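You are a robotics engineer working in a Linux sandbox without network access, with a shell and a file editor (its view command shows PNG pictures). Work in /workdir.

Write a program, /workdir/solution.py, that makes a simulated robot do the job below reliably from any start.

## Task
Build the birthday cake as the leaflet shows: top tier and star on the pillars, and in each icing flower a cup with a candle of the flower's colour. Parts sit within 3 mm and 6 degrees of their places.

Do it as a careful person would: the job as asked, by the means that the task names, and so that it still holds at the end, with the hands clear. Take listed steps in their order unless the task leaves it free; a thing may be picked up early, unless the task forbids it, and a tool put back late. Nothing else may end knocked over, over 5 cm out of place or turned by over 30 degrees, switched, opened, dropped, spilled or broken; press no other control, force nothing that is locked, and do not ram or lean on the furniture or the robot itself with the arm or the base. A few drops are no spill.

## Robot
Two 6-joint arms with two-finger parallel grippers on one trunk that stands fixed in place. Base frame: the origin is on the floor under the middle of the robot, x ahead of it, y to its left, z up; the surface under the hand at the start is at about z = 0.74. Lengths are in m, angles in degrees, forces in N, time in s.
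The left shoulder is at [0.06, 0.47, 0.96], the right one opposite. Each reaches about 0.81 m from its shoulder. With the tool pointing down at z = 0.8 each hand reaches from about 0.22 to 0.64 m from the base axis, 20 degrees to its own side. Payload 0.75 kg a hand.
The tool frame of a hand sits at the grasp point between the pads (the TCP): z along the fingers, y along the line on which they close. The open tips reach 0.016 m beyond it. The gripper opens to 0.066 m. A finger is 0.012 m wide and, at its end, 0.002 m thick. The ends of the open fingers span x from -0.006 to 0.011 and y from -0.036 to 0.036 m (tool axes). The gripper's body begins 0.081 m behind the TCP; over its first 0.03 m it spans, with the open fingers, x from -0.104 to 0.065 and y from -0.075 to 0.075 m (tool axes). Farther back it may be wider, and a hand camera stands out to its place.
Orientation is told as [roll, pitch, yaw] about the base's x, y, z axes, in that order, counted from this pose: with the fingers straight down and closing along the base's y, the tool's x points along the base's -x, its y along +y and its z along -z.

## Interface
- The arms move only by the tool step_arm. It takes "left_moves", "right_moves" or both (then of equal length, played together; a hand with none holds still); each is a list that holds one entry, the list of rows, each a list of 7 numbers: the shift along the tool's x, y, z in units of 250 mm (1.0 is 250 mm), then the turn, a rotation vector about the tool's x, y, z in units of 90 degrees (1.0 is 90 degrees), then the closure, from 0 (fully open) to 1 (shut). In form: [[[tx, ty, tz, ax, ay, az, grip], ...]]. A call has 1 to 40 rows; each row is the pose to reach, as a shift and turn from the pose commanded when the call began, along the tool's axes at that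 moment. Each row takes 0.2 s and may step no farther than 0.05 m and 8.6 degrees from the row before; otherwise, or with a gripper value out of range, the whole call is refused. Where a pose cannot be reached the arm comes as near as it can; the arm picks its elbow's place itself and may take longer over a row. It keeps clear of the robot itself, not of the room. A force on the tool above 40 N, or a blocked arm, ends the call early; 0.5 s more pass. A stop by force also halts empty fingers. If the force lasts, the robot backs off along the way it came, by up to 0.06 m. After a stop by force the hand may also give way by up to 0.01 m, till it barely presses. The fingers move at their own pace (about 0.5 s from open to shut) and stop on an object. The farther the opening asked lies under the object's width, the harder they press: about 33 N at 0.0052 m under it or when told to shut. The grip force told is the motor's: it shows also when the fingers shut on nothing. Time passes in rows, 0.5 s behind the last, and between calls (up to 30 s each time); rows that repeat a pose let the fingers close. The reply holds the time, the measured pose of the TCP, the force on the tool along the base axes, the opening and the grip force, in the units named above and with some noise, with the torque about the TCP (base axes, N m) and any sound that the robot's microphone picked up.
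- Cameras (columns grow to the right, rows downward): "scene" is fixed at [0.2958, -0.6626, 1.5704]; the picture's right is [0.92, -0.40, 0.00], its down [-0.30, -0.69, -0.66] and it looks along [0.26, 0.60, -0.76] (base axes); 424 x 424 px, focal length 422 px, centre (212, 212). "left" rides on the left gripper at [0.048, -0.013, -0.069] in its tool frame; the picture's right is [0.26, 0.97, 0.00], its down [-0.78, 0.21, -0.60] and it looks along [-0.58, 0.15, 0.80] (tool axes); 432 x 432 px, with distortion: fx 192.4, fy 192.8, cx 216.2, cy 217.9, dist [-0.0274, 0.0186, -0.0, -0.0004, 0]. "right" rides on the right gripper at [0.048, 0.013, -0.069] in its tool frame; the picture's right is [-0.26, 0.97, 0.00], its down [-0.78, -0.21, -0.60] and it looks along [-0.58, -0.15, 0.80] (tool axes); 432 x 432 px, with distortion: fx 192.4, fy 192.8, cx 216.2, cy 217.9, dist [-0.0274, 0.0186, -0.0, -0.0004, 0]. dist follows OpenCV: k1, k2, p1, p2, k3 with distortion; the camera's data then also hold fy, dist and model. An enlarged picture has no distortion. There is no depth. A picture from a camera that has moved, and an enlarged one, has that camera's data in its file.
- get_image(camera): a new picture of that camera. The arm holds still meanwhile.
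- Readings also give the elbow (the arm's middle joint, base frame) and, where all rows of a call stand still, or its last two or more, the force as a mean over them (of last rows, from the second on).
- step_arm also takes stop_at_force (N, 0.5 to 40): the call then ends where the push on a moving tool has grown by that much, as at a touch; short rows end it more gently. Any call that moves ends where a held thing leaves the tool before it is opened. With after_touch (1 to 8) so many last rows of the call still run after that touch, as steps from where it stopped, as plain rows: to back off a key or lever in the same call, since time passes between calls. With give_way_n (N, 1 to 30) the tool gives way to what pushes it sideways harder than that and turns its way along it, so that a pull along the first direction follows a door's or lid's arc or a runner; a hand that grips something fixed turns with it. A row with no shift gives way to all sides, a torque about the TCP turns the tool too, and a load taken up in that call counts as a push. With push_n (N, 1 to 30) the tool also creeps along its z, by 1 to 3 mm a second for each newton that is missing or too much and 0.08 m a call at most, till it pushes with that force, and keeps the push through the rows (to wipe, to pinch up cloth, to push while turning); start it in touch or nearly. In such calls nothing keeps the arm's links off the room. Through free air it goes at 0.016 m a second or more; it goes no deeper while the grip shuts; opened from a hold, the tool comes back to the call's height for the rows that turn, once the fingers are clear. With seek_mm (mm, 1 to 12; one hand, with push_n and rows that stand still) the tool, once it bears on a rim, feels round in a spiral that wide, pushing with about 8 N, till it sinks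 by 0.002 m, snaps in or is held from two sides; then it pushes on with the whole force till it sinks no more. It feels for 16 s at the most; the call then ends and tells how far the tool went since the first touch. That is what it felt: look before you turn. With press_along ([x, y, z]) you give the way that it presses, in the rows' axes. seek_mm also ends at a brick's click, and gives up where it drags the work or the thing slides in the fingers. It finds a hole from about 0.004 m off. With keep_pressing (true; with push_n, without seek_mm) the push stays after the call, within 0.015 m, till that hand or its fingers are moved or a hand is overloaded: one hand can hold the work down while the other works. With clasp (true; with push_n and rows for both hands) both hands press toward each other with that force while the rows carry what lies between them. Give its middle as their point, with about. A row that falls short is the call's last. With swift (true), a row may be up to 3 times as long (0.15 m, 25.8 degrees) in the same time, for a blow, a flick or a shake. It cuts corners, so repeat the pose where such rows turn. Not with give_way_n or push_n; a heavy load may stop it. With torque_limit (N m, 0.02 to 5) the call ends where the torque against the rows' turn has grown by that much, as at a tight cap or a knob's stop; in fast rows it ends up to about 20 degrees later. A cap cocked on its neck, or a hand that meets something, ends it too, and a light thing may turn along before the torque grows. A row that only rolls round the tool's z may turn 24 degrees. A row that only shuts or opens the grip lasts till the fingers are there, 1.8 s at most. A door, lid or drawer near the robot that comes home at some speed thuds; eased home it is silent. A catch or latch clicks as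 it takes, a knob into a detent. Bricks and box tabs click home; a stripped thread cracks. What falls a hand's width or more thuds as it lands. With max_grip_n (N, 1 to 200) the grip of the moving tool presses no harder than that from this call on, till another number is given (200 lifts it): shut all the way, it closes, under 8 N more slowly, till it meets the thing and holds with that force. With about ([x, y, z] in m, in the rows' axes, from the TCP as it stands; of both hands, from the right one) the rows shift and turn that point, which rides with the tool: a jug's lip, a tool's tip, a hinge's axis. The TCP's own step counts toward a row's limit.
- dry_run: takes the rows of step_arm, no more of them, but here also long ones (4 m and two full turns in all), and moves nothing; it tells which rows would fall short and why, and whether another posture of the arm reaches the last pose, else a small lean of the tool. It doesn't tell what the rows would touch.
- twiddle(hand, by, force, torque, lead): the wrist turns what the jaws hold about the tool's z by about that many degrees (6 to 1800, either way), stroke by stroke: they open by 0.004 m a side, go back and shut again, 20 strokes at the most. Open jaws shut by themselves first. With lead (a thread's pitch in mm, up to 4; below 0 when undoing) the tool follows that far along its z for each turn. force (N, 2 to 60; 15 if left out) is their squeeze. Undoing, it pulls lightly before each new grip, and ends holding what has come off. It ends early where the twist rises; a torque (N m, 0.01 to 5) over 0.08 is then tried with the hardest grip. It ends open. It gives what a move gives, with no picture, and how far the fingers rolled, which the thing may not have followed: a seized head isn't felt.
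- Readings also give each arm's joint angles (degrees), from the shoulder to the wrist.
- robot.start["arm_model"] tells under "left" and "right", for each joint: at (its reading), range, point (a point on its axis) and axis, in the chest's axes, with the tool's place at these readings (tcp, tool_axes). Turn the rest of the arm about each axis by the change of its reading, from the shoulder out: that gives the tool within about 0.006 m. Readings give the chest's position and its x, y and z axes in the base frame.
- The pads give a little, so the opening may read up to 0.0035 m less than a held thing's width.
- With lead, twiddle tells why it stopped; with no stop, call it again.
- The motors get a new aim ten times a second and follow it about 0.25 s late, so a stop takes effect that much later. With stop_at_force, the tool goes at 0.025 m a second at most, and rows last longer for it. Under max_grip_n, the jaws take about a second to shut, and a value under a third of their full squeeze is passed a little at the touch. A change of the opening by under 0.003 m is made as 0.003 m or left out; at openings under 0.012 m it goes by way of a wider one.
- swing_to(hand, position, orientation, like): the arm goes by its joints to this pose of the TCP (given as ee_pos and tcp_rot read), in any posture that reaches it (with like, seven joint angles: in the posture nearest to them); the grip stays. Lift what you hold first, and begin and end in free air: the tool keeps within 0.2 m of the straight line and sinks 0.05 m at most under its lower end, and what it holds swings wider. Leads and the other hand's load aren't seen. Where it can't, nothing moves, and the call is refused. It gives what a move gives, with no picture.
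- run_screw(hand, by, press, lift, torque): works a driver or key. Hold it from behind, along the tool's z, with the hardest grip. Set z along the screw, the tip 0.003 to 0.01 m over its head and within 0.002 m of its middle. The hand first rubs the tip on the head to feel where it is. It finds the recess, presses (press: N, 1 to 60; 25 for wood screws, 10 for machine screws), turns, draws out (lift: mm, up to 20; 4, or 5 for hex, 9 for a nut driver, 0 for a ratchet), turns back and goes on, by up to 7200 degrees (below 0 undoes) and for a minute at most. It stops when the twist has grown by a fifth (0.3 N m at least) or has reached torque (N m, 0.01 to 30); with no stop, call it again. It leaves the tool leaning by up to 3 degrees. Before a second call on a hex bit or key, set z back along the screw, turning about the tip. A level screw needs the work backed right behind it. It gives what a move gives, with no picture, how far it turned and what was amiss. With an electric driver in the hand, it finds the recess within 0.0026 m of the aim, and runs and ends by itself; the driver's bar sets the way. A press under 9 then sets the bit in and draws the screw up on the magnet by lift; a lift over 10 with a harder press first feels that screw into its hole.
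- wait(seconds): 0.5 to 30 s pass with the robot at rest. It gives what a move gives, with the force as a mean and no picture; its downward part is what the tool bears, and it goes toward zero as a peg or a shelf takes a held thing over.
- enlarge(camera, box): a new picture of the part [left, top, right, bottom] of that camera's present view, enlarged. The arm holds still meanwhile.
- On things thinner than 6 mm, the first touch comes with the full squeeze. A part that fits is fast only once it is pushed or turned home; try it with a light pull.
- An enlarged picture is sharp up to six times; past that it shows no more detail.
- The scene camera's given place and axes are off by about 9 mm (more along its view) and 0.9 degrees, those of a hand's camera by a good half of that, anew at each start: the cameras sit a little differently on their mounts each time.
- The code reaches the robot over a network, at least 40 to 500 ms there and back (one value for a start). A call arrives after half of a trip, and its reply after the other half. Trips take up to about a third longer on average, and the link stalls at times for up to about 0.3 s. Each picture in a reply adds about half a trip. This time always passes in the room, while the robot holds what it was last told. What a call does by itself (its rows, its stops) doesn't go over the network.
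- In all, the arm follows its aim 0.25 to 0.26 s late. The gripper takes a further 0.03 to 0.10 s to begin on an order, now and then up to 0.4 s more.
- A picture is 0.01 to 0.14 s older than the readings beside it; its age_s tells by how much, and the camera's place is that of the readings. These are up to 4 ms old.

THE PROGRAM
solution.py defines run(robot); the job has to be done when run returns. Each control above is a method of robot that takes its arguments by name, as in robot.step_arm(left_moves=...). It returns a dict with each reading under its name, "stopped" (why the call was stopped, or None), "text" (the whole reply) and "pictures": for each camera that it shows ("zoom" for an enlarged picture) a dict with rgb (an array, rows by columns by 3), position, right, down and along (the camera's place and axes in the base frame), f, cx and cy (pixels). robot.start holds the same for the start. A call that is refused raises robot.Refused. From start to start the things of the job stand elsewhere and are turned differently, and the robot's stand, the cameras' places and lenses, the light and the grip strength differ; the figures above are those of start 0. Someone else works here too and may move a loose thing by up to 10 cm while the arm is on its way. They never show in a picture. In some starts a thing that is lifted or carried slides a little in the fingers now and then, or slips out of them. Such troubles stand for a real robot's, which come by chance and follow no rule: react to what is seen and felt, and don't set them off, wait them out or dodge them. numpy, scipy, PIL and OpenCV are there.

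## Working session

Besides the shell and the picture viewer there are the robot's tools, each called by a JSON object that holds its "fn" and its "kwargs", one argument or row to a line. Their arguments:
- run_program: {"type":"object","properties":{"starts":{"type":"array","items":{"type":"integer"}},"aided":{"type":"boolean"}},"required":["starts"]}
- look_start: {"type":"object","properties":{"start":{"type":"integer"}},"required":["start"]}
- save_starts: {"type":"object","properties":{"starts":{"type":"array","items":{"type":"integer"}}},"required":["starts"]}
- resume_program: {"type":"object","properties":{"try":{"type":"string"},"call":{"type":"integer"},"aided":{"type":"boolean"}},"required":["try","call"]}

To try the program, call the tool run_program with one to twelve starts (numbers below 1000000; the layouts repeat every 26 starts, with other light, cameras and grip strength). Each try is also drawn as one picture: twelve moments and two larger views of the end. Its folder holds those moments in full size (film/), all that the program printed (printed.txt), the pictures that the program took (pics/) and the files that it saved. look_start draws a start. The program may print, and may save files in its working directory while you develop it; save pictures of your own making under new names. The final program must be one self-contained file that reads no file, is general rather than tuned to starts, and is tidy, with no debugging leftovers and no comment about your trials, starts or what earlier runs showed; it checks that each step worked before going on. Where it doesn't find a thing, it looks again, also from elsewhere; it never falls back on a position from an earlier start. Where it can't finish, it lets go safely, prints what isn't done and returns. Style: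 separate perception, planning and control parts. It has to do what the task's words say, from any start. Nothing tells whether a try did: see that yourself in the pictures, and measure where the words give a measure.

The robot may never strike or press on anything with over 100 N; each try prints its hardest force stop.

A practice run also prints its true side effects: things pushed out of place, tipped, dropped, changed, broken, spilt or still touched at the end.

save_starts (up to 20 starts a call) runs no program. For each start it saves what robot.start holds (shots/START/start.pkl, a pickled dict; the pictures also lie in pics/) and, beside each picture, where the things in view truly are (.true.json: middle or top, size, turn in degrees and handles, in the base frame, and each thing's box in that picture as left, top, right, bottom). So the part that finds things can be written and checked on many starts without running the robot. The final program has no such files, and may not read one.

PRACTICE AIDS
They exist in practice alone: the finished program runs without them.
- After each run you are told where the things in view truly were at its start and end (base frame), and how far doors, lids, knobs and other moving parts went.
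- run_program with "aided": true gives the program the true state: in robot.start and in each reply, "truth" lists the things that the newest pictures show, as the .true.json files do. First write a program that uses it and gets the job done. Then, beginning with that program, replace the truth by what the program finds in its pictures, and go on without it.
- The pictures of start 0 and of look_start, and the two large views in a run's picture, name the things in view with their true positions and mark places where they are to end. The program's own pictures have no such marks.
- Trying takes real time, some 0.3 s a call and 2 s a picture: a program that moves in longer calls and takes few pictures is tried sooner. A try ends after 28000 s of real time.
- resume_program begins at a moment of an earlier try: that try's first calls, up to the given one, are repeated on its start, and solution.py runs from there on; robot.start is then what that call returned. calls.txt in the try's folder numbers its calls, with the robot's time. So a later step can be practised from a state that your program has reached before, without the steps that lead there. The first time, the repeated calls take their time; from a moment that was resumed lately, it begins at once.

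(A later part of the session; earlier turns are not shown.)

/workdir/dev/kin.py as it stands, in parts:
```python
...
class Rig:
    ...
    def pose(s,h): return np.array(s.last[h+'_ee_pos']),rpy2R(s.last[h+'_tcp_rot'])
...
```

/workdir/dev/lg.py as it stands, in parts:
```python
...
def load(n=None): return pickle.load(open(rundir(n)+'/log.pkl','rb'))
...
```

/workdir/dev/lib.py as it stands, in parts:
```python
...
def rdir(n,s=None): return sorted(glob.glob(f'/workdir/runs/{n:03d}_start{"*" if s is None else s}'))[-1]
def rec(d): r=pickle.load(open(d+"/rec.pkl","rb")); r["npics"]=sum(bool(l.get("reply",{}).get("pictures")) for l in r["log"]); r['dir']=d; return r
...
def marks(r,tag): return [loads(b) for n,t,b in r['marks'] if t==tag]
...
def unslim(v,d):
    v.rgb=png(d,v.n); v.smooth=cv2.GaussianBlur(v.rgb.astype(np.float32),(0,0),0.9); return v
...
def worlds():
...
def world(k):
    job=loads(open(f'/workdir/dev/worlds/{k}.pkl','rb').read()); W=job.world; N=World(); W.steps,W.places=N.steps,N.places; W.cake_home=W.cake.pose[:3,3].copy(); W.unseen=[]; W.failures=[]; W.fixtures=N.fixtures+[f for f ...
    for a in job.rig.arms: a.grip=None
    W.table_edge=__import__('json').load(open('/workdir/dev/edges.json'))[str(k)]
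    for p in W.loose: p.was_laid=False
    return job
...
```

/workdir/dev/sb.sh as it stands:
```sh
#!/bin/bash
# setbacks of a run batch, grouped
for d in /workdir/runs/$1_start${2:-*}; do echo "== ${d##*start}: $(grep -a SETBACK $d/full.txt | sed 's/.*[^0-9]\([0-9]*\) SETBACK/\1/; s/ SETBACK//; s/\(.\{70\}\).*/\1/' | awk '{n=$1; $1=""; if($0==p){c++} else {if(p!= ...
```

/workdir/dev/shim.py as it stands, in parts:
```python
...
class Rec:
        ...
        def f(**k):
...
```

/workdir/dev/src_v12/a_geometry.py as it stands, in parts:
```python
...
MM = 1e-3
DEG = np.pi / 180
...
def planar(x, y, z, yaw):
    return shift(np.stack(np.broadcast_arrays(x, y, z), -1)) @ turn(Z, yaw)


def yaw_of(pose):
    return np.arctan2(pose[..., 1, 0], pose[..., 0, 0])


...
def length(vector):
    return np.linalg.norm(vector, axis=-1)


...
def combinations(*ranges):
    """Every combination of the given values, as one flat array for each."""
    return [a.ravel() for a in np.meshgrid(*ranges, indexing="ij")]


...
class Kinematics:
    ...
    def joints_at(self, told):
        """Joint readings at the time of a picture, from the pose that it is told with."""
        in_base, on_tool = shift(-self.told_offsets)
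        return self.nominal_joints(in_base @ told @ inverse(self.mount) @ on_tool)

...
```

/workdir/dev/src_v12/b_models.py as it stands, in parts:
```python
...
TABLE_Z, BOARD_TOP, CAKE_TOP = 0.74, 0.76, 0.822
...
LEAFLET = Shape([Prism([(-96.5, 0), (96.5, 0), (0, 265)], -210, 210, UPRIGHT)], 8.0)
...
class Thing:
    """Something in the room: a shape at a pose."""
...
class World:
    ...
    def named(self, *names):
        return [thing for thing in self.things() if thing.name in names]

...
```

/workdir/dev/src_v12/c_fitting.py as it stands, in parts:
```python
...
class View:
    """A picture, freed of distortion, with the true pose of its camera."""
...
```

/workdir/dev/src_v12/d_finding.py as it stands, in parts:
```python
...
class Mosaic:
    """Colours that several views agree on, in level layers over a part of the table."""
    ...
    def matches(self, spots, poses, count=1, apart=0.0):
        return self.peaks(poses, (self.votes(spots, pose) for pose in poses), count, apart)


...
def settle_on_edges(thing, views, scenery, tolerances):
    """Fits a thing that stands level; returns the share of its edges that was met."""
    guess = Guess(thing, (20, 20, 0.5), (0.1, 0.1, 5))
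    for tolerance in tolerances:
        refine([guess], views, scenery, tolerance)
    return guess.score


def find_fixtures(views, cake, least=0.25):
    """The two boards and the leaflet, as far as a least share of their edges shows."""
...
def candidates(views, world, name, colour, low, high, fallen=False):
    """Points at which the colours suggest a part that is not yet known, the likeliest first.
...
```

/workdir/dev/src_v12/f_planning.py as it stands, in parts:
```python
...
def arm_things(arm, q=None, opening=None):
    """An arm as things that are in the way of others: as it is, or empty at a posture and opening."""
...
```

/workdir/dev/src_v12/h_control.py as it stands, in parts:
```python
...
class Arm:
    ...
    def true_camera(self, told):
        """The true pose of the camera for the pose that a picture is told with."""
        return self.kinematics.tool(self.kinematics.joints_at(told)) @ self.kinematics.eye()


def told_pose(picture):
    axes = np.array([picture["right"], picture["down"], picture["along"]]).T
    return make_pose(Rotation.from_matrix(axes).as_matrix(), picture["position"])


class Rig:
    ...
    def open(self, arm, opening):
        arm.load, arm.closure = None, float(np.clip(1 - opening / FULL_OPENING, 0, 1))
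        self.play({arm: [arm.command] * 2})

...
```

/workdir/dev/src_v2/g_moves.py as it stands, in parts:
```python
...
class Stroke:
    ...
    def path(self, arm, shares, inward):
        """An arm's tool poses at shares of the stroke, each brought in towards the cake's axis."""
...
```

{"fn": "run_program", "kwargs": {
  "starts": [200,211]
}}

```text
start 200: the program ran to its end; ended at 2560 s after 1721 calls; force stops 1, the hardest at 40 N; side effects: none; picture: runs/088_start200/film.png
truly, at the start (base frame, m): iced birthday cake middle [0.452, -0.032, 0.781], turned -108.0 degrees; spiked pillar middle [0.303, -0.238, 0.789], turned -94.0 degrees; spiked pillar middle [0.363, -0.241, 0.789], turned -94.0 degrees; spiked pillar middle [0.299, -0.292, 0.789], turned -94.0 degrees; spiked pillar middle [0.359, -0.296, 0.789], turned -94.0 degrees; separator plate middle [0.475, -0.279, 0.774], turned -94.0 degrees; small top tier middle [0.349, -0.373, 0.784], turned -94.0 degrees; gold star topper middle [0.499, -0.38, 0.774], turned -94.0 degrees; candle cup middle [0.658, 0.362, 0.747], turned -70.0 degrees; pink striped candle middle [0.48, 0.365, 0.773], turned -90.0 degrees; candle cup middle [0.281, 0.307, 0.747], turned 140.0 degrees; blue striped candle middle [0.545, 0.3, 0.773], turned -90.0 degrees; candle cup middle [0.28, 0.396, 0.747], turned -176.0 degrees; yellow striped candle middle [0.48, 0.235, 0.773], turned -90.0 degrees; candle cup middle [0.595, 0.293, 0.747], turned 151.0 degrees; pink striped candle middle [0.545, 0.235, 0.773], turned -90.0 degrees
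truly, at the end (base frame, m): iced birthday cake middle [0.455, -0.033, 0.781], turned -106.0 degrees; spiked pillar middle [0.472, -0.065, 0.832], turned -97.0 degrees; spiked pillar middle [0.422, -0.051, 0.832], turned 5.0 degrees; spiked pillar middle [0.486, -0.015, 0.832], turned -165.0 degrees; separator plate middle [0.454, -0.033, 0.886], turned -16.0 degrees; small top tier middle [0.455, -0.033, 0.9], turned 41.0 degrees; gold star topper middle [0.453, -0.034, 0.938], turned 71.0 degrees; candle cup middle [0.391, -0.049, 0.821], turned 59.0 degrees; pink striped candle middle [0.436, -0.096, 0.855], turned 22.0 degrees; candle cup middle [0.436, -0.097, 0.821], turned 2.0 degrees; blue striped candle middle [0.408, 0.014, 0.855], turned -145.0 degrees; candle cup middle [0.518, -0.017, 0.821], turned 59.0 degrees; yellow striped candle middle [0.518, -0.017, 0.855], turned -67.0 degrees; candle cup middle [0.5, -0.08, 0.821], turned 16.0 degrees; pink striped candle middle [0.472, 0.03, 0.855], turned 85.0 degrees; candle cup middle [0.409, 0.014, 0.821], turned -151.0 degrees
# setbacks 7 undone []

calls 1721 pics 299 sim 2560 real 2408 in calls 1924

start 211: the program ran to its end; ended at 1644 s after 1261 calls; force stops 0; side effects: none; picture: runs/088_start211/film.png
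truly, at the start (base frame, m): iced birthday cake middle [0.432, -0.003, 0.781], turned 112.0 degrees; spiked pillar middle [0.324, -0.275, 0.789], turned -79.0 degrees; spiked pillar middle [0.383, -0.264, 0.789], turned -79.0 degrees; spiked pillar middle [0.334, -0.329, 0.789], turned -79.0 degrees; spiked pillar middle [0.393, -0.318, 0.789], turned -79.0 degrees; separator plate middle [0.502, -0.272, 0.774], turned -79.0 degrees; small top tier middle [0.403, -0.395, 0.784], turned -79.0 degrees; candle cup middle [0.285, 0.337, 0.747], turned -138.0 degrees; pink striped candle middle [0.48, 0.365, 0.773], turned -90.0 degrees; candle cup middle [0.345, 0.3, 0.759], turned -90.0 degrees; blue striped candle middle [0.545, 0.3, 0.773], turned -90.0 degrees; candle cup middle [0.655, 0.241, 0.747], turned 118.0 degrees; yellow striped candle middle [0.48, 0.235, 0.773], turned -90.0 degrees; candle cup middle [0.49, 0.165, 0.747], turned 116.0 degrees; pink striped candle middle [0.545, 0.235, 0.773], turned -90.0 degrees; candle cup middle [0.381, 0.469, 0.755], turned 31.0 degrees
truly, at the end (base frame, m): iced birthday cake middle [0.407, -0.018, 0.781], turned 110.0 degrees; spiked pillar middle [0.374, -0.002, 0.832], turned 31.0 degrees; spiked pillar middle [0.422, 0.015, 0.832], turned 45.0 degrees; spiked pillar middle [0.392, -0.051, 0.832], turned -175.0 degrees; separator plate middle [0.406, -0.018, 0.886], turned 110.0 degrees; small top tier middle [0.406, -0.018, 0.9], turned 115.0 degrees; gold star topper middle [0.406, -0.018, 0.938], turned -69.0 degrees; pink striped candle middle [0.43, -0.08, 0.855], turned 30.0 degrees; candle cup middle [0.342, -0.007, 0.821], turned 116.0 degrees; blue striped candle middle [0.341, -0.007, 0.855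], turned -149.0 degrees; yellow striped candle middle [0.365, -0.069, 0.855], turned 50.0 degrees; candle cup middle [0.365, -0.069, 0.821], turned -131.0 degrees; pink striped candle middle [0.385, 0.043, 0.855], turned 105.0 degrees; candle cup middle [0.472, -0.029, 0.821], turned 34.0 degrees; blue striped candle middle [0.471, -0.03, 0.855], turned -98.0 degrees; candle cup middle [0.43, -0.08, 0.821], turned -126.0 degrees
# setbacks 0 undone []

calls 1261 pics 226 sim 1644 real 1458 in calls 1174
```

```bash
cd /workdir; ls runs/087_start200 ; ls runs/087_start200/pics | head -8; ls runs/087_start200/pics | wc -l; head -c 600 runs/087_start200/calls.txt; cd dev; ./sb.sh 088; cat lg.sh; grep -a -n "examined\|  fit\|fixtures" ../runs/088_start200/printed.txt | head; cat shim.py
```

```text
calls.txt
film
film.png
pics
printed.txt
solution.py
000_left.json
000_left.png
000_right.json
000_right.png
000_scene.json
000_scene.png
009_right.json
009_right.png
656
1 1.0 s step_arm
2 1.9 s swing_to
3 3.4 s step_arm
4 4.4 s step_arm
5 5.3 s swing_to
6 8.0 s step_arm
7 10.1 s step_arm
8 10.2 s get_image
9 12.9 s step_arm
10 13.1 s enlarge
11 17.2 s step_arm
12 17.3 s enlarge
13 22.3 s step_arm
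14 22.5 s enlarge
15 26.6 s step_arm
16 26.8 s enlarge
17 29.6 s step_arm
18 29.8 s enlarge
19 33.4 s step_arm
20 33.5 s enlarge
21 41.1 s step_arm
22 41.3 s enlarge
23 43.9 s step_arm
24 44.0 s enlarge
25 53.4 s step_arm
26 54.2 s step_arm
27 54.4 s enlarge
28 60.7 s step_arm
29 62.8 s step_arm
30 62.9 s get_image
31 67.5 s step_arm
32 67.6 s enlarge
33 71.9 s step_== 200: 271 the pillar did not go in;509 the arm was stopped: stopped in row 1 (left hand): the force on th;517 a cup is no longer where it was;816 the cup did not go in;1486 the pink candle does not sit right;1596 the yellow candle does not sit right;1667 the cake could not be pushed
== 211: 
#!/bin/bash
# lg.sh RUN START FIRST LAST [d]  : log lines between two calls; with d also the feed steps
python3 - "$@" <<'P'
import sys,re
run,start,a,b=sys.argv[1],sys.argv[2],int(sys.argv[3]),int(sys.argv[4])
for l in open(f'/workdir/runs/{int(run):03d}_start{start}/full.txt'):
    if l.startswith(('Setback','   !')): continue
    s=re.sub(r'(d: [^;]*; [0-9.e-]* |c: [^;]*; )','',l) if len(sys.argv)<6 else l
    m=re.search(r'(\d+) [a-zA-Z]',re.sub(r'^(@\d+ |[a-z]: [^;]*; ([0-9.e-]* (?=\d+ |[a-z]:))?|f: \[[^]]*\] )*','',l))
    if m and a<=int(m[1])<=b: print(re.sub(r'-0\.0\b','0',s).replace('0.0 ','0 ').replace('0.0;','0;')[:420].rstrip())
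P


# ---- dev shim
import pickle,time,traceback,io,sys
np.set_printoptions(precision=3,suppress=True,linewidth=200)
class Rec:
    def __init__(s,robot): s.r=robot; s.start=robot.start; s.Refused=robot.Refused; s.log=[]; s.n=0; s.truth=list(robot.start.get('truth',[])); s.t=0; s.real=0; s.marks=[]
    def __getattr__(s,name):
        def f(**k):
            t=time.time()
            try: r=getattr(s.r,name)(**k)
            except s.Refused as e: s.log.append(dict(name=name,args=k,refused=str(e))); raise
            s.real+=time.time()-t; s.t=r.get('t',s.t)
            if r.get('pictures'): s.n+=1
            if r.get('truth'): s.truth=r['truth']
            small={**r,'pictures':{c:{**p,'rgb':s.n} for c,p in r.get('pictures',{}).items()}}
            if r.get('stopped') or 'sound' in r.get('text','') or 'hear' in r.get('text',''): print('   !',len(s.log)+1,name,r.get('stopped'),[l for l in r['text'].split('\n') if 'left_' not in l and 'right_' not in l and 'chest' not in l][1:])
            s.log.append(dict(name=name,args=k,reply=small,dt=time.time()-t)); return r
        return f
_NAMED={id(v):k for k,v in list(globals().items()) if isinstance(v,Shape)}; _NAMED.update({id(v):'KINDS:'+k for k,v in KINDS.items()})
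class _P(pickle.Pickler):
    def persistent_id(s,o):
        if id(o) in _NAMED: return _NAMED[id(o)]
        if isinstance(o,np.ndarray) and o.shape==(432,432,3): return 'BLANK'
        if isinstance(o,type) and globals().get(o.__name__) is o: return o.__name__
        if type(o).__name__ in('Rec','Replay'): return 'REC'
class _U(pickle.Unpickler):
    def persistent_load(s,k): return np.zeros((432,432,3),np.uint8) if k=='BLANK' else KINDS[k[6:]] if k.startswith('KINDS:') else globals().get(k,STAND)
Arm.shortfall=None; Kinematics.told_offsets=np.zeros((2,3)); Job.impasses=0; Place.given_up=False; Part.snags=0; Job.pusher=None; Job.passes=0; Arm.balance=None; View.balance=np.ones(3); World.table_edge=None; World.backdrop=[]; Pilot.zones=[]
def dumps(o): b=io.BytesIO(); _P(b).dump(o); return b.getvalue()
def loads(b):
    o=_U(io.BytesIO(b)).load()
    for a in (o.rig.arms if isinstance(o,Job) else ()):
        if getattr(a,'camera_offsets',None): a.kinematics.told_offsets=np.array([np.median(a.camera_offsets,axis=0),np.zeros(3)]); a.camera_offsets=None
    return o
REC=None
def mark(tag,o=None): REC.marks.append((len(REC.log),tag,dumps(o)))
def dev(main):
    def run(robot):
        global REC
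        REC=Rec(robot); t=time.time(); c=time.process_time(); out=sys.stdout; sys.stdout=buf=io.StringIO()
        try: main(REC)
        except Exception: print(traceback.format_exc()[-1500:])
        sys.stdout=out; open('full.txt','w').write(buf.getvalue()); print(''.join(l for l in buf.getvalue().splitlines(True) if l.startswith(('#','   !','Traceback')) or 'Error' in l)[-200:])
        print(f'calls {len(REC.log)} pics {REC.n} sim {REC.t:.0f} real {time.time()-t:.0f} in calls {REC.real:.0f}')
        pickle.dump(dict(start={**robot.start,'pictures':{c:{**p,'rgb':0} for c,p in robot.start.get('pictures',{}).items()}},log=REC.log,marks=REC.marks),open('rec.pkl','wb'))
    return run
def resumed(robot,d,tag,index=0):
    r=pickle.load(open(f'/workdir/runs/{d}/rec.pkl','rb')); job=loads([m for m in r['marks'] if m[1]==tag][index][2]); job.rig.robot=robot
    setjob(job); return job,r
def alltruth(r):
    out=[]
    for l in [r['start']]+[l.get('reply',{}) for l in r['log']]:
        for t in l.get('truth',[]) or []:
            if not any(o['name']==t['name'] and np.linalg.norm(np.subtract(o['centre'],t['centre']))<.004 for o in out): out.append(t)
    return out
def truthframe(job,T):
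    c=[t for t in T if 'iced' in t['name']][0]; P=job.world.cake.pose; yaw=yaw_of(P)+wrap(c['yaw']*DEG-yaw_of(P),np.pi)
    return P@inverse(planar(*c['centre'][:2],CAKE_TOP,yaw))
def slim(v):
    import copy
    w=copy.copy(v); w.rgb=w.smooth=None; return w
def LOG(tag,*a,extra=()):
    if REC is None: return
    out=[]
    for x in a:
        if isinstance(x,View): mark('view',(tag,slim(x),[Thing(t.name,t.shape,t.pose) for t in JOB.world.things()+list(extra)+[r.load for r in JOB.rig.arms if r.load]]))
        elif isinstance(x,Guess): out.append(f'[{x.score:.2f}/{x.seen:.0f}]')
        elif isinstance(x,np.ndarray) and x.shape==(6,) and not tag.startswith('down'): out.append(' '.join(f'{v:.1f}' for v in x[:3]/MM)+' / '+' '.join(f'{v:.1f}' for v in x[3:]/DEG)+';')
        elif isinstance(x,np.ndarray): out.append(' '.join(f'{v:.1f}' for v in x.ravel())+';')
        elif isinstance(x,float): out.append(f'{x:.4g}' if abs(x)<.1 else f'{x:.2f}')
        else: out.append(str(x))
    if tag.startswith('  '): print(tag.strip()[0]+':',*out,end=' ')
    elif out: print(len(REC.log),tag,*out)
def setjob(j):
    global JOB; JOB=j
_picture=Rig.picture
def _pic(self,*a,**k):
    v=_picture(self,*a,**k); v.n=REC.n; return v
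Rig.picture=_pic
def CHECKPOINT(tag):
    if REC is not None: mark(tag,JOB); print(f'@{len(REC.log)}',end=' ')
```

```bash
cd /workdir; sed -n 1,135p src/d_finding.py; sed -n 226,270p src/d_finding.py
```

```text
# ======================================================================================
# Perception: finding things by their colours, and calibrating the arms on the cake
# ======================================================================================

def ramp(value, low, high):
    return np.clip((value - low) / (high - low), 0, 1)


WOOD = np.array([0.27, 0.0, -0.54])    # logarithm of the table's colour, without a cast


def colour_balance(view):
    """Gains that give the table its usual colour in a view; None if too little of it shows."""
    pixels = view.project([0.55, -0.05, TABLE_Z] + offset_grid(0.2, 0.005) * [1, 2.2, 1])
    colours = view.lookup(view.smooth, pixels[None])[0]
    logs = np.log(colours[view.contains(pixels, 20) & (colours.max(1) > 55) & (colours.max(1) < 250)] + 6)
    if len(logs) < 400:
        return None
    yellowness = logs @ [0.5, 0.5, -1]
    wood = np.median(logs[yellowness >= np.percentile(yellowness, 70)], axis=0)
    gains = np.clip(WOOD - (wood - wood[1]), -0.35, 0.35)
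    return np.exp(gains - gains.min())


def likeness(view, colour):
    """How much each pixel looks like a colour, from 0 to 1. A speck also stands out around it."""
    colours = np.float32(view.smooth * view.balance)
    colours += ramp(view.smooth, 238, 252) * (colours.max(2, keepdims=True) - colours)    # burnt-out channels
    red, green, blue = np.moveaxis(np.log(colours + 6), -1, 0)
    red, blue, lit = red - green, blue - green, ramp(view.smooth.max(2), 30, 55)

    def standing_out(value):
        size = int(np.clip(0.035 * view.focal / (view.eye[2] - TABLE_Z), 9, 99)) | 1
        return cv2.morphologyEx(value, cv2.MORPH_TOPHAT, np.ones((size, size), np.uint8))

    from_white = np.hypot(red - 0.02, (blue + 0.12) * 0.7)
    looks = {
        "mint": lambda: ramp(-red, 0.0, 0.07) * ramp(blue, -0.5, -0.35) * ramp(-blue, -0.15, -0.05),
        "pale": lambda: ramp(-red, -0.09, -0.02) * ramp(blue, -0.45, -0.3) * ramp(-blue, -0.15, -0.05),
        "pink": lambda: ramp(red, 0.25, 0.4) * ramp(blue, -0.25, -0.12),
        "blue": lambda: ramp(blue, 0.05, 0.2) * ramp(-red, 0.05, 0.15),
        "yellow": lambda: ramp(-blue, 0.35, 0.6) * ramp(-red, -0.35, -0.25),
        "white": lambda: ramp(-from_white, -0.15, -0.07),
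        "board": lambda: ramp(red + blue, -0.08, 0.06) * ramp(red, -0.05, 0.05),
        "wood": lambda: ramp(-blue, 0.2, 0.32) * ramp(red, 0.05, 0.14),
        "white speck": lambda: ramp(-from_white, -0.2, -0.1) * ramp(standing_out(-from_white), 0.04, 0.12),
        "pink speck": lambda: ramp(standing_out(red), 0.06, 0.22) * ramp(red + 1.5 * blue, 0.1, 0.3),
        "blue speck": lambda: ramp(standing_out(blue - red), 0.08, 0.28) * ramp(blue, -0.08, 0.06),
        "yellow speck": lambda: ramp(standing_out(-blue), 0.12, 0.35) * ramp(-red, -0.5, -0.38),
        "gold speck": lambda: ramp(standing_out(-blue), 0.15, 0.4) * ramp(-blue, 0.55, 0.8),
    }
    return (lit * looks[colour]()).astype(np.float32)


class Mosaic:
    """Colours that several views agree on, in level layers over a part of the table."""

    def __init__(self, views, low, high, cell=2 * MM, ignored=()):
        self.views, self.low, self.cell = views, np.asarray(low, float)[:2], cell
        self.size = tuple(int(n) for n in (np.asarray(high)[:2] - self.low) / cell + 1)
        self.x, self.y = np.meshgrid(*(a + cell * np.arange(n) for a, n in zip(self.low, self.size)))
        self.clear = [np.float32(~view.covered_by(
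            [t for t in view.occluders if t.name == "finger"] + list(ignored))) for view in views]
        self.likeness, self.layers = {}, {}

    def points(self, z):
        return np.dstack([self.x, self.y, np.full_like(self.x, z)])

    def layer(self, colour, z):
        level = int(round(z / self.cell))
        if colour not in self.likeness:
            self.likeness[colour] = [np.dstack([likeness(view, colour) * clear, clear])
                                     for view, clear in zip(self.views, self.clear)]
        if (colour, level) not in self.layers:
            total = np.zeros(self.x.shape + (2,), np.float32)
            for view, image in zip(self.views, self.likeness[colour]):
                plane = np.array([X * self.cell, Y * self.cell, np.r_[self.low, level * self.cell] - view.eye])
                to_pixels = view.lens @ view.pose[:3, :3].T @ plane.T
                depth = np.float32((to_pixels[2, 0] * (self.x - self.low[0]) + to_pixels[2, 1]
                                    * (self.y - self.low[1])) / self.cell + to_pixels[2, 2])
                weight = (depth > 0.03) * (0.3 / np.maximum(depth, 0.25)) ** 2
                total += weight[..., None] * cv2.warpPerspective(
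                    image, to_pixels, self.size, flags=cv2.INTER_LINEAR | cv2.WARP_INVERSE_MAP)
            self.layers[colour, level] = total[..., 0] / (total[..., 1] + 0.15)
        return self.layers[colour, level]

    def votes(self, spots, pose):
        """For a pose over each cell, the weighted sum of what its spots find.

        A spot is a colour, points in the pose's frame, and a weight for their mean.
        """
        votes = np.zeros(self.x.shape, np.float32)
        for colour, points, weight in spots:
            for point in apply(pose, points):
                (x, y), (wide, high) = np.rint(point[:2] / self.cell).astype(int), self.size
                if abs(x) < wide and abs(y) < high:
                    source = self.layer(colour, point[2])[max(y, 0):high + min(y, 0), max(x, 0):wide + min(x, 0)]
                    votes[max(-y, 0):high - max(y, 0), max(-x, 0):wide - max(x, 0)] += source * (weight / len(points))
        return cv2.blur(votes, (3, 3))

    def footprint(self, things):
        """Mask of the cells under things."""
        mask = np.zeros(self.x.shape, np.uint8)
        for thing in things:
            cells = (apply(thing.pose, thing.shape.corners)[:, :2] - self.low) / self.cell
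            cv2.fillConvexPoly(mask, cv2.convexHull(cells.astype(np.int32)), 1)
        return mask > 0

    def above_halo(self, votes, radius):
        """How far votes stand above those on a ring round them."""
        ring = np.rint(circle(radius / self.cell)[:-1:6, :2]).astype(int)
        pad = np.abs(ring).max()
        wide, (rows, columns) = np.pad(votes, pad, mode="edge"), votes.shape
        return votes - sum(wide[y:y + rows, x:x + columns] for x, y in ring + pad) * (1.3 / len(ring))

    def peaks(self, poses, votes, count=1, apart=0.0):
        """The best placings of the poses by their votes, as (vote, pose), a distance apart."""
        best, which = np.full(self.x.shape, -1.0), np.zeros(self.x.shape, int)
        for index, own in enumerate(votes):
            which[own > best] = index
            best = np.maximum(best, own)
        found = []
        for _ in range(count):
            at = np.unravel_index(best.argmax(), best.shape)
            found.append((best[at], shift([self.x[at], self.y[at], 0]) @ poses[which[at]]))
            best[np.hypot(self.x - self.x[at], self.y - self.y[at]) <= apart] = -1
        return found

    def matches(self, spots, poses, count=1, apart=0.0):
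        return self.peaks(poses, (self.votes(spots, pose) for pose in poses), count, apart)


def cake_by_colour(views, around, spread):
def offset_grid(spread, step, axes=(X, Y)):
    ruler = np.arange(-spread, spread + step / 2, step)
    return np.stack(combinations(*[ruler] * len(axes)), -1) @ np.array(axes)


def resting_poses(world, kind, point):
    """The ways in which a part may rest with its middle over a point."""
    near = point + offset_grid(0.01, 0.01)
    on_board, from_cake = is_over(world.named("board"), near), length((near - world.cake.pose[:3, 3])[:, :2])
    levels = [z for z, radius in world.ledges() if (from_cake < radius).any()]
    levels += [BOARD_TOP] * bool(on_board.any()) + [TABLE_Z] * (not (on_board | (from_cake < 0.085)).all())
    surfaces = [*itertools.product(levels, kind.stances)] + [(BOARD_TOP, kind.in_hole)] * bool(on_board.any())
    poses = []
    for z, stance in surfaces:
        if stance is not None:
            period = 360 if abs(stance[2, 2]) < 0.5 else 360 / kind.symmetry if kind.symmetry else 1
            middle = apply(stance, kind.middle) * [1, 1, 0]
            poses += list(planar(*point[:2], z, np.arange(0, period, 15) * DEG) @ shift(-middle) @ stance)
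    return np.array(poses)


def best_fit(guesses, views, scenery, head_start=0.0):
    """Refines rival guesses of one part and returns the best; the first may have a head start.

    The plate's rim looks the same from each scallop, so those turns are tried as well.
    """
    def best_of(rivals, bonus):
        for rival in rivals:
            refine([rival], views, scenery)
        return max(rivals, key=lambda rival: rival.score + bonus * (rival is rivals[0]))

    best = best_of(guesses, head_start)
    if best.thing.name == "plate":
        poses = best.thing.pose @ turn(Z, np.arange(4) * 22.5 * DEG)
        return best_of([Guess(Part("plate", pose), 0.5, 0.5) for pose in poses], 0.03)
    return best


def fit_part(name, poses, views, scenery, spread):
    """The best fit of a resting part that starts from any of the poses, shifted within a spread."""
    step = max(1.0 * MM, spread / 12)
    starts = best_matches(KINDS[name].shape, poses, offset_grid(spread, step), views, scenery, step, 4)
    return best_fit([Guess(Part(name, pose), (4, 4, 1.5), (2, 2, 15)) for pose in starts], views, scenery)
```

```bash
cd /workdir/dev; cat ../runs/087_start200/pics/009_right.json | tr -d ' \n'; echo; cat > pj.py <<'E'
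import json,glob,os,numpy as np,cv2,sys
def pics(d):
    calls=[l.split() for l in open(d+'/calls.txt')]; pc=[c for c in calls if c[3] in('get_image','enlarge')]
    F=sorted((f for f in glob.glob(d+'/pics/*.png') if not os.path.basename(f).startswith('000_')),key=lambda f:int(os.path.basename(f).split('_')[0]))
    F=F[len(F)-len(pc):]
    return [dict(json.load(open(f[:-4]+'.json')),file=f,call=int(c[0]),t=float(c[1]),kind=c[3]) for f,c in zip(F,pc)]
def aim(p,z=.75):
    e=np.array(p['position']); R=np.array([p['right'],p['down'],p['along']]).T
    r=R@np.array([(216-p['cx'])/p['f'],(216-p['cy'])/p['f'],1]); return e+r*(z-e[2])/r[2]
def sheet(P,out,w=6,s=250,g=.8):
    ims=[]
    for p in P:
        im=cv2.resize(cv2.imread(p['file']),(s,s),interpolation=cv2.INTER_AREA); im=((im/255.)**g*255).astype(np.uint8); cv2.putText(im,str(p['call']),(3,14),0,.5,(0,255,0),1); ims.append(im)
    while len(ims)%w: ims.append(0*ims[0])
    cv2.imwrite(out,np.vstack([np.hstack(ims[i:i+w]) for i in range(0,len(ims),w)]))
if __name__=='__main__':
    P=pics(glob.glob(f'/workdir/runs/{int(sys.argv[1]):03d}_start{sys.argv[2]}')[0]); a,b=int(sys.argv[3]),int(sys.argv[4])
    Q=[p for p in P if a<=p['call']<=b]
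    print('; '.join(f"{p['call']}{'W' if p['kind']=='get_image' else ''} {aim(p)[0]:.2f},{aim(p)[1]:.2f}" for p in Q))
    if len(sys.argv)>5: sheet(Q,'/tmp/s.png')
E
python3 pj.py 87 200 55 420
```

```text
{"position":[0.3379,-0.2854,1.1208],"right":[0.3931,0.7345,0.5531],"down":[0.6749,-0.639,0.369],"along":[0.6244,0.2283,-0.747],"f":192.4,"cx":216.2,"cy":217.9,"fy":192.8,"dist":[-0.0274,0.0186,-0.0,-0.0004,0],"model":"radial","age_s":0.032}
57W 0.45,0.48; 59W 0.42,0.31; 61W 0.43,0.25; 63W 0.41,0.29; 65W 0.35,0.22; 68W 0.43,-0.38; 70W 0.45,-0.33; 72W 0.40,-0.41; 74W 0.28,-0.55; 76W 0.45,-0.38; 78 0.48,-0.28; 81 0.50,-0.29; 83 0.30,-0.33; 85 0.27,-0.28; 87 0.34,-0.29; 90 0.38,-0.33; 93 0.29,-0.25; 95 0.31,-0.21; 97 0.38,-0.21; 99 0.35,-0.24; 101 0.35,-0.39; 104 0.35,-0.36; 106 0.46,0.35; 109 0.47,0.38; 112 0.55,0.24; 115 0.55,0.16; 117 0.54,0.28; 120 0.53,0.32; 122 0.46,0.31; 125 0.47,0.28; 127 0.47,0.21; 130 0.47,0.25; 132 0.53,0.38; 135 0.54,0.34; 137 0.50,-0.37; 140 0.52,-0.39; 142 0.60,0.41; 145 0.58,0.41; 147 0.64,0.36; 150 0.66,0.35; 152 0.61,0.28; 155 0.58,0.30; 157 0.59,0.26; 160 0.61,0.25; 163 0.28,0.39; 165 0.28,0.39; 168 0.72,-0.16; 171 0.72,-0.18; 173 0.72,0.10; 175 0.72,0.10; 177 0.70,0.09; 179 0.71,0.08; 182 0.74,-0.26; 185 0.74,-0.24; 188 0.29,0.19; 191 0.32,0.14; 194 0.30,0.20; 197 0.30,0.20; 200W 0.45,0.31; 202W 0.65,0.28; 204W 0.44,0.25; 206W 0.48,0.40; 208W 0.41,0.29; 211W 0.46,-0.31; 213W 0.51,-0.36; 215W 0.49,-0.41; 217W 0.42,-0.35; 219W 0.45,-0.40; 221 0.65,0.16; 224 0.66,0.15; 227 0.64,0.16; 229 0.65,0.10; 232 0.67,0.09; 234 0.74,0.18; 237 0.72,0.18; 240W 0.52,0.25; 242W 0.47,0.33; 244W 0.50,0.47; 246W 0.49,0.27; 248W 0.22,0.31; 251W 0.54,-0.53; 253W 0.53,-0.29; 255W 0.50,-0.34; 257W 0.49,-0.40; 259W 0.48,-0.49; 261 0.30,0.18; 263 0.30,0.21; 266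 0.35,-0.00; 269 0.43,-0.04; 272 0.38,0.03; 274 0.35,-0.05; 277 0.35,-0.02; 279 0.36,-0.02; 281 0.35,-0.07; 283 0.35,-0.03; 286 0.35,-0.00; 288 0.36,0.01; 291 0.36,-0.04; 296 0.35,-0.25; 316 0.64,-0.03; 317 0.46,0.02; 320 0.63,-0.03; 321 0.46,0.02; 345 0.58,-0.02; 346 0.47,0.00; 352 0.35,-0.31; 373 0.47,-0.36; 374 0.47,0.01; 377 0.45,-0.30; 378 0.47,0.01; 403 0.45,-0.18; 404 0.46,0.00; 409 0.29,-0.25
```

```bash
cd /workdir/dev; python3 - <<'E'
from pj import *
P=pics('/workdir/runs/087_start200'); sheet([p for p in P if p['call'] in (57,59,61,63,65,200,206,208,240,246,248,163,188,191,194,261)],'/tmp/s.png',4,330)
E
```

```text
(no output)
```

View /tmp/s.png

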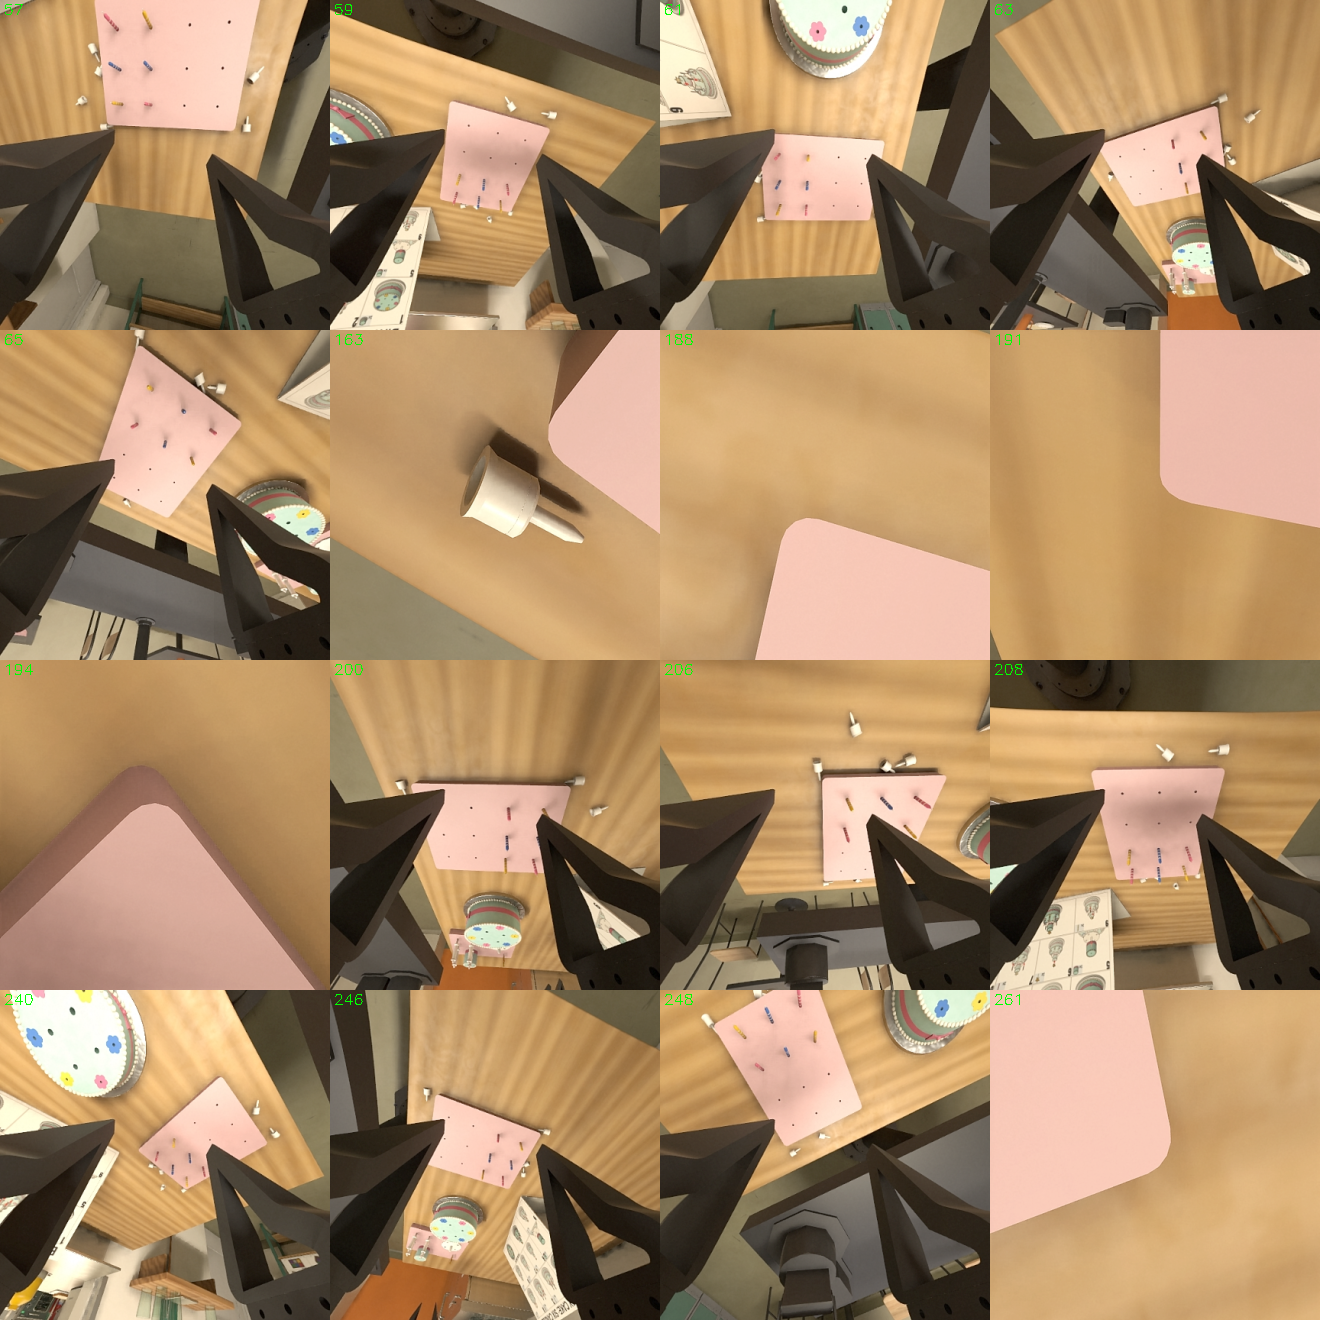

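```bash
cd /workdir/dev; sed -n 144,187p ../src/d_finding.py; cat > t90.py <<'E'
from lib import *
from pj import pics
def views_of(d,job,calls):
    out=[]
    for p in pics(d):
        if p['call'] in calls:
            p=dict(p,rgb=np.ascontiguousarray(cv2.imread(p['file'])[...,::-1])); hand=p.get('camera') or ('left' if 'left' in os.path.basename(p['file']) else 'right' if 'right' in os.path.basename(p['file']) else None)
            told=told_pose(p)
            arm=job.rig.arms[hand=='right'] if hand else min(job.rig.arms,key=lambda a:np.nan_to_num(length(told[:3,3]-a.kinematics.shoulder)))
            q=arm.kinematics.joints_at(told); v=View(p,arm.true_camera(told),(arm.hand,p['call']),arm_things(arm,q,.066)); v.told,v.balance=told,arm.balance; out.append(v)
    return out
if __name__=='__main__':
    job=marks(rec(rdir(88,200)),'surveyed')[0]; W=job.world
    print([(f.name,f.pose[:2,3].round(3),round(yaw_of(f.pose)/DEG)) for f in W.fixtures],W.table_edge,[np.log(a.balance).round(2) for a in job.rig.arms])
    V=views_of(rdir(87,200),job,range(57,77))
    print([(f.name,f.pose[:2,3].round(3),round(yaw_of(f.pose)/DEG)) for f in find_fixtures(V,W.cake)])
    W.loose=[p for p in W.loose if p.name!='cup']
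    print(np.array(candidates(V,W,'cup',None,(W.table_edge-.02,-.75),(.9,.75))))
E
python3 t90.py; ./lg.sh 88 200 55 200 | grep -a "examined cup\|fixtures" | cut -c1-200
```

```text
def frame_of(half_x, half_y, z=0.0):
    """Points round a rectangle."""
    corners = np.array([[1, 1], [-1, 1], [-1, -1], [1, -1], [1, 1]]) * [half_x, half_y]
    return sampled(np.c_[corners, [z] * 5], 0.04)[0]


def settle_on_edges(thing, views, scenery, tolerances):
    """Fits a thing that stands level; returns the share of its edges that was met."""
    guess = Guess(thing, (20, 20, 0.5), (0.1, 0.1, 5))
    for tolerance in tolerances:
        refine([guess], views, scenery, tolerance)
    return guess.score


def find_fixtures(views, cake, least=0.25):
    """The two boards and the leaflet, as far as a least share of their edges shows."""
    mosaic = Mosaic(views, (0.1, -0.8), (1.15, 0.8), 5 * MM, [cake])
    spots = [("board", frame_of(0.102, 0.132), 0.7), ("board", frame_of(0.05, 0.07), 0.3),
             ("board", frame_of(0.122, 0.152), -0.5)]
    found = [(vote, Thing("board", BOARD, pose)) for vote, pose in
             mosaic.matches(spots, planar(0, 0, BOARD_TOP, np.arange(0, 180, 3) * DEG), 2, 0.22)]

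    def on_card(across, heights):
        y, z = combinations(across, heights)
        return np.c_[-0.0965 * (1 - z / 0.265), y, z]

    heights = (0.01, 0.05, 0.1, 0.16)
    spots = [("white", on_card(np.linspace(-0.2, 0.2, 7), heights), 1.0),
             ("white", on_card((-0.222, 0.222), heights), -0.4),
             ("white", on_card(np.linspace(-0.2, 0.2, 7), [0.0]) - 0.012 * X, -0.4)]
    found += [(vote, Thing("leaflet", LEAFLET, pose)) for vote, pose in
              mosaic.matches(spots, planar(0, 0, TABLE_Z, np.arange(-60, 61, 3) * DEG))]
    things = [thing for vote, thing in found if vote > 0.3]
    return [thing for thing in things if settle_on_edges(thing, views, things + [cake], (8 * MM, 3 * MM)) > least]


def find_table_edge(views, things):
    """How far ahead the table begins: where its wood first shows, short of the things that stand on it."""
    nearest = min(apply(thing.pose, thing.shape.corners)[:, 0].min() for thing in things)
    mosaic = Mosaic(views, (nearest - 0.16, -0.5), (nearest + 0.02, 0.5), 4 * MM, things)
    wood = mosaic.layer("wood", TABLE_Z).mean(0)
    return mosaic.x[0, np.argmax(wood[3:] - wood[:-3])] + 6 * MM


[('stand', array([0., 0.]), 0), ('board', array([0.447, 0.301]), 90), ('board', array([ 0.403, -0.313]), 86), ('leaflet', array([ 0.79 , -0.021]), 13)] 0.2260691408659438 [array([0.  , 0.05, 0.1 ]), array([0.02, 0.  , 0.04])]
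[('board', array([0.447, 0.301]), 90), ('board', array([ 0.403, -0.313]), 86), ('leaflet', array([0.196, 0.131]), -2)]
[[ 0.6    0.416  0.748]
 [ 0.654  0.36   0.748]
 [ 0.6    0.3    0.748]
 [ 0.608  0.26   0.748]
 [ 0.284  0.314  0.748]
 [ 0.28   0.404  0.748]
 [ 0.276  0.3    0.748]
 [ 0.282  0.388  0.748]
 [ 0.624 -0.738  0.748]
 [ 0.318  0.204  0.767]
 [ 0.586  0.408  0.768]
 [ 0.586  0.308  0.768]]
76 fixtures board board leaflet 0.23
```

```bash
cd /workdir/dev; cat > t91.py <<'E'
from t90 import *
import multiprocessing
def leaf(V,cake):
    mosaic = Mosaic(V, (0.1, -0.8), (1.15, 0.8), 5 * MM, [cake])
    def on_card(across, heights):
        y, z = combinations(across, heights)
        return np.c_[-0.0965 * (1 - z / 0.265), y, z]
    heights = (0.01, 0.05, 0.1, 0.16)
    spots = [("white", on_card(np.linspace(-0.2, 0.2, 7), heights), 1.0),("white", on_card((-0.222, 0.222), heights), -0.4),("white", on_card(np.linspace(-0.2, 0.2, 7), [0.0]) - 0.012 * X, -0.4)]
    out=[]
    for vote,pose in mosaic.matches(spots, planar(0, 0, TABLE_Z, np.arange(-60, 61, 3) * DEG),3,.2):
        t=Thing('leaflet',LEAFLET,pose); s=settle_on_edges(t,V,[t,cake],(8*MM,3*MM)); out.append(f'{vote:.2f}/{s:.2f} ({t.pose[0,3]:.2f},{t.pose[1,3]:.2f},{yaw_of(t.pose)/DEG:.0f})')
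    return out
def one(d):
    r=rec(d); job=marks(r,'surveyed')[0]; W=job.world
    V=[unslim(v,d) for tag,v,T in marks(r,'view') if tag=='overview'][:10]
    L=W.named('leaflet')
    print(os.path.basename(d),W.cake.pose[:2,3].round(2),[((l.pose[:2,3]-W.cake.pose[:2,3]).round(2),round(yaw_of(l.pose)/DEG)) for l in L],*leaf(V,W.cake),flush=True)
if __name__=='__main__':
    job=marks(rec(rdir(88,200)),'surveyed')[0]
    for c in (range(57,77),range(200,220),range(240,260)): print(leaf(views_of(rdir(87,200),job,c),job.world.cake))
    with multiprocessing.Pool(2) as p: p.map(one,sorted(glob.glob('/workdir/runs/088*')+glob.glob('/workdir/runs/070*')),1)
    print([( (l.pose[:2,3]-world(k).world.cake.pose[:2,3]).round(2).tolist()) for k in worlds() for l in world(k).world.named('leaflet')])
E
OMP_NUM_THREADS=1 timeout 400 python3 t91.py; grep -n "BACKDROP\|NEAR_CAKE =\|LOW_THINGS =" ../src/*.py | cut -c1-200
```

```text
['0.45/0.42 (0.19,0.13,-2)', '0.40/0.34 (0.20,-0.47,-1)', '0.38/0.22 (0.22,0.33,8)']
['0.57/0.59 (0.79,-0.02,13)', '0.39/0.22 (0.71,0.64,-27)', '0.35/0.44 (0.84,-0.23,10)']
['0.67/0.70 (0.79,-0.02,13)', '0.48/0.36 (0.21,0.44,1)', '0.35/0.34 (0.89,-0.23,40)']
070_start177 [ 0.41 -0.08] [(array([ 0.3 , -0.03]), 5)] 0.76/0.54 (0.71,-0.11,5) 0.53/0.23 (0.20,0.26,-0) 0.53/0.28 (0.21,-0.39,1)
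070_start182 [ 0.54 -0.06] [(array([ 0.32, -0.04]), 3)] 0.78/0.52 (0.88,-0.10,3) 0.38/0.35 (0.99,-0.26,-58) 0.32/0.36 (0.90,0.09,-36)
070_start184 [ 0.39 -0.1 ] [(array([ 0.38, -0.02]), -3)] 0.77/0.55 (0.77,-0.12,-4) 0.60/0.25 (0.20,0.19,0) 0.55/0.26 (0.20,-0.39,1)
070_start183 [0.51 0.03] [(array([0.32, 0.07]), -15)] 0.74/0.61 (0.82,0.10,-15) 0.35/0.39 (1.05,0.08,-39) 0.34/0.37 (0.77,-0.10,-15)
070_start185 [ 0.43 -0.01] [(array([ 0.31, -0.02]), -4)] 0.78/0.48 (0.75,-0.03,-5) 0.48/0.29 (0.22,-0.34,0) 0.45/0.28 (0.22,0.34,-0)
070_start187 [0.39 0.02] [(array([ 0.3, -0.1]), 14)] 0.73/0.49 (0.69,-0.08,15) 0.58/0.22 (0.20,0.31,2) 0.56/0.26 (0.20,-0.30,-0)
070_start189 [ 0.57 -0.05] [(array([ 0.29, -0.09]), 5)] 0.74/0.63 (0.86,-0.14,4) 0.38/0.33 (1.00,-0.33,-60) 0.32/0.41 (0.85,0.07,3)
070_start188 [ 0.41 -0.11] [(array([ 0.37, -0.08]), -6)] 0.74/0.62 (0.78,-0.19,-6) 0.56/0.40 (0.20,0.19,0) 0.51/0.35 (0.20,-0.46,1)
070_start191 [ 0.59 -0.04] [(array([0.34, 0.06]), 10)] 0.77/0.57 (0.93,0.03,10) 0.45/0.32 (1.02,-0.15,-52) 0.38/0.36 (1.15,0.06,-0)
070_start190 [ 0.52 -0.07] [(array([0.29, 0.03]), 0)] 0.77/0.58 (0.81,-0.04,-0) 0.39/0.50 (0.19,-0.04,0) 0.37/0.48 (0.19,-0.24,1)
070_start193 [ 0.43 -0.12] [(array([0.33, 0.13]), 4)] 0.78/0.56 (0.77,0.02,4) 0.50/0.25 (0.21,0.19,-5) 0.46/0.25 (0.22,-0.43,-3)
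070_start192 [ 0.38 -0.06] [(array([ 0.35, -0.03]), -5)] 0.77/0.53 (0.73,-0.09,-5) 0.55/0.27 (0.20,-0.26,0) 0.54/0.35 (0.20,0.25,1)
088_start211 [ 0.44 -0.01] [(array([ 0.31, -0.02]), -4)] 0.78/0.60 (0.75,-0.03,-4) 0.47/0.33 (0.22,-0.35,0) 0.46/0.31 (0.22,0.36,-2)
088_start200 [ 0.45 -0.03] [(array([0.34, 0.01]), 13)] 0.72/0.66 (0.79,-0.02,13) 0.42/0.44 (0.20,0.13,-1) 0.41/0.40 (0.19,-0.09,-1)
[[0.32, -0.04], [0.31, 0.07], [0.38, -0.02], [0.31, -0.02], [0.26, 0.05], [0.3, -0.1], [0.37, -0.08], [0.29, -0.09], [0.29, 0.03], [0.34, 0.06], [0.35, -0.03], [0.34, 0.14], [0.29, 0.12], [0.36, -0.03], [0.35, 0.06], [0.3, -0.0], [0.33, -0.02], [0.35, -0.1], [0.34, 0.01], [0.35, -0.12], [0.36, 0.02], [0.3, -0.03], [0.3, -0.05], [0.34, 0.0], [0.29, -0.12], [0.33, 0.12]]
../src/b_models.py:215:LOW_THINGS = Shape([Box((170, 1200), (-800, 800), (700, 860))], 1.0)    # room for all but the leaflet
../src/b_models.py:216:BACKDROP = Shape([Box((130, 730), (-800, 800), (700, 1030))], 1.0)      # for that, behind the cake
../src/b_models.py:217:NEAR_CAKE = Shape([Box((-170, 170), (-170, 170), (-120, 150))], 1.0)    # for a cake that has been moved
../src/i_scout.py:156:                world.backdrop = [Thing("backdrop", BACKDROP, shift(X * world.cake.pose[0, 3]))]
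```

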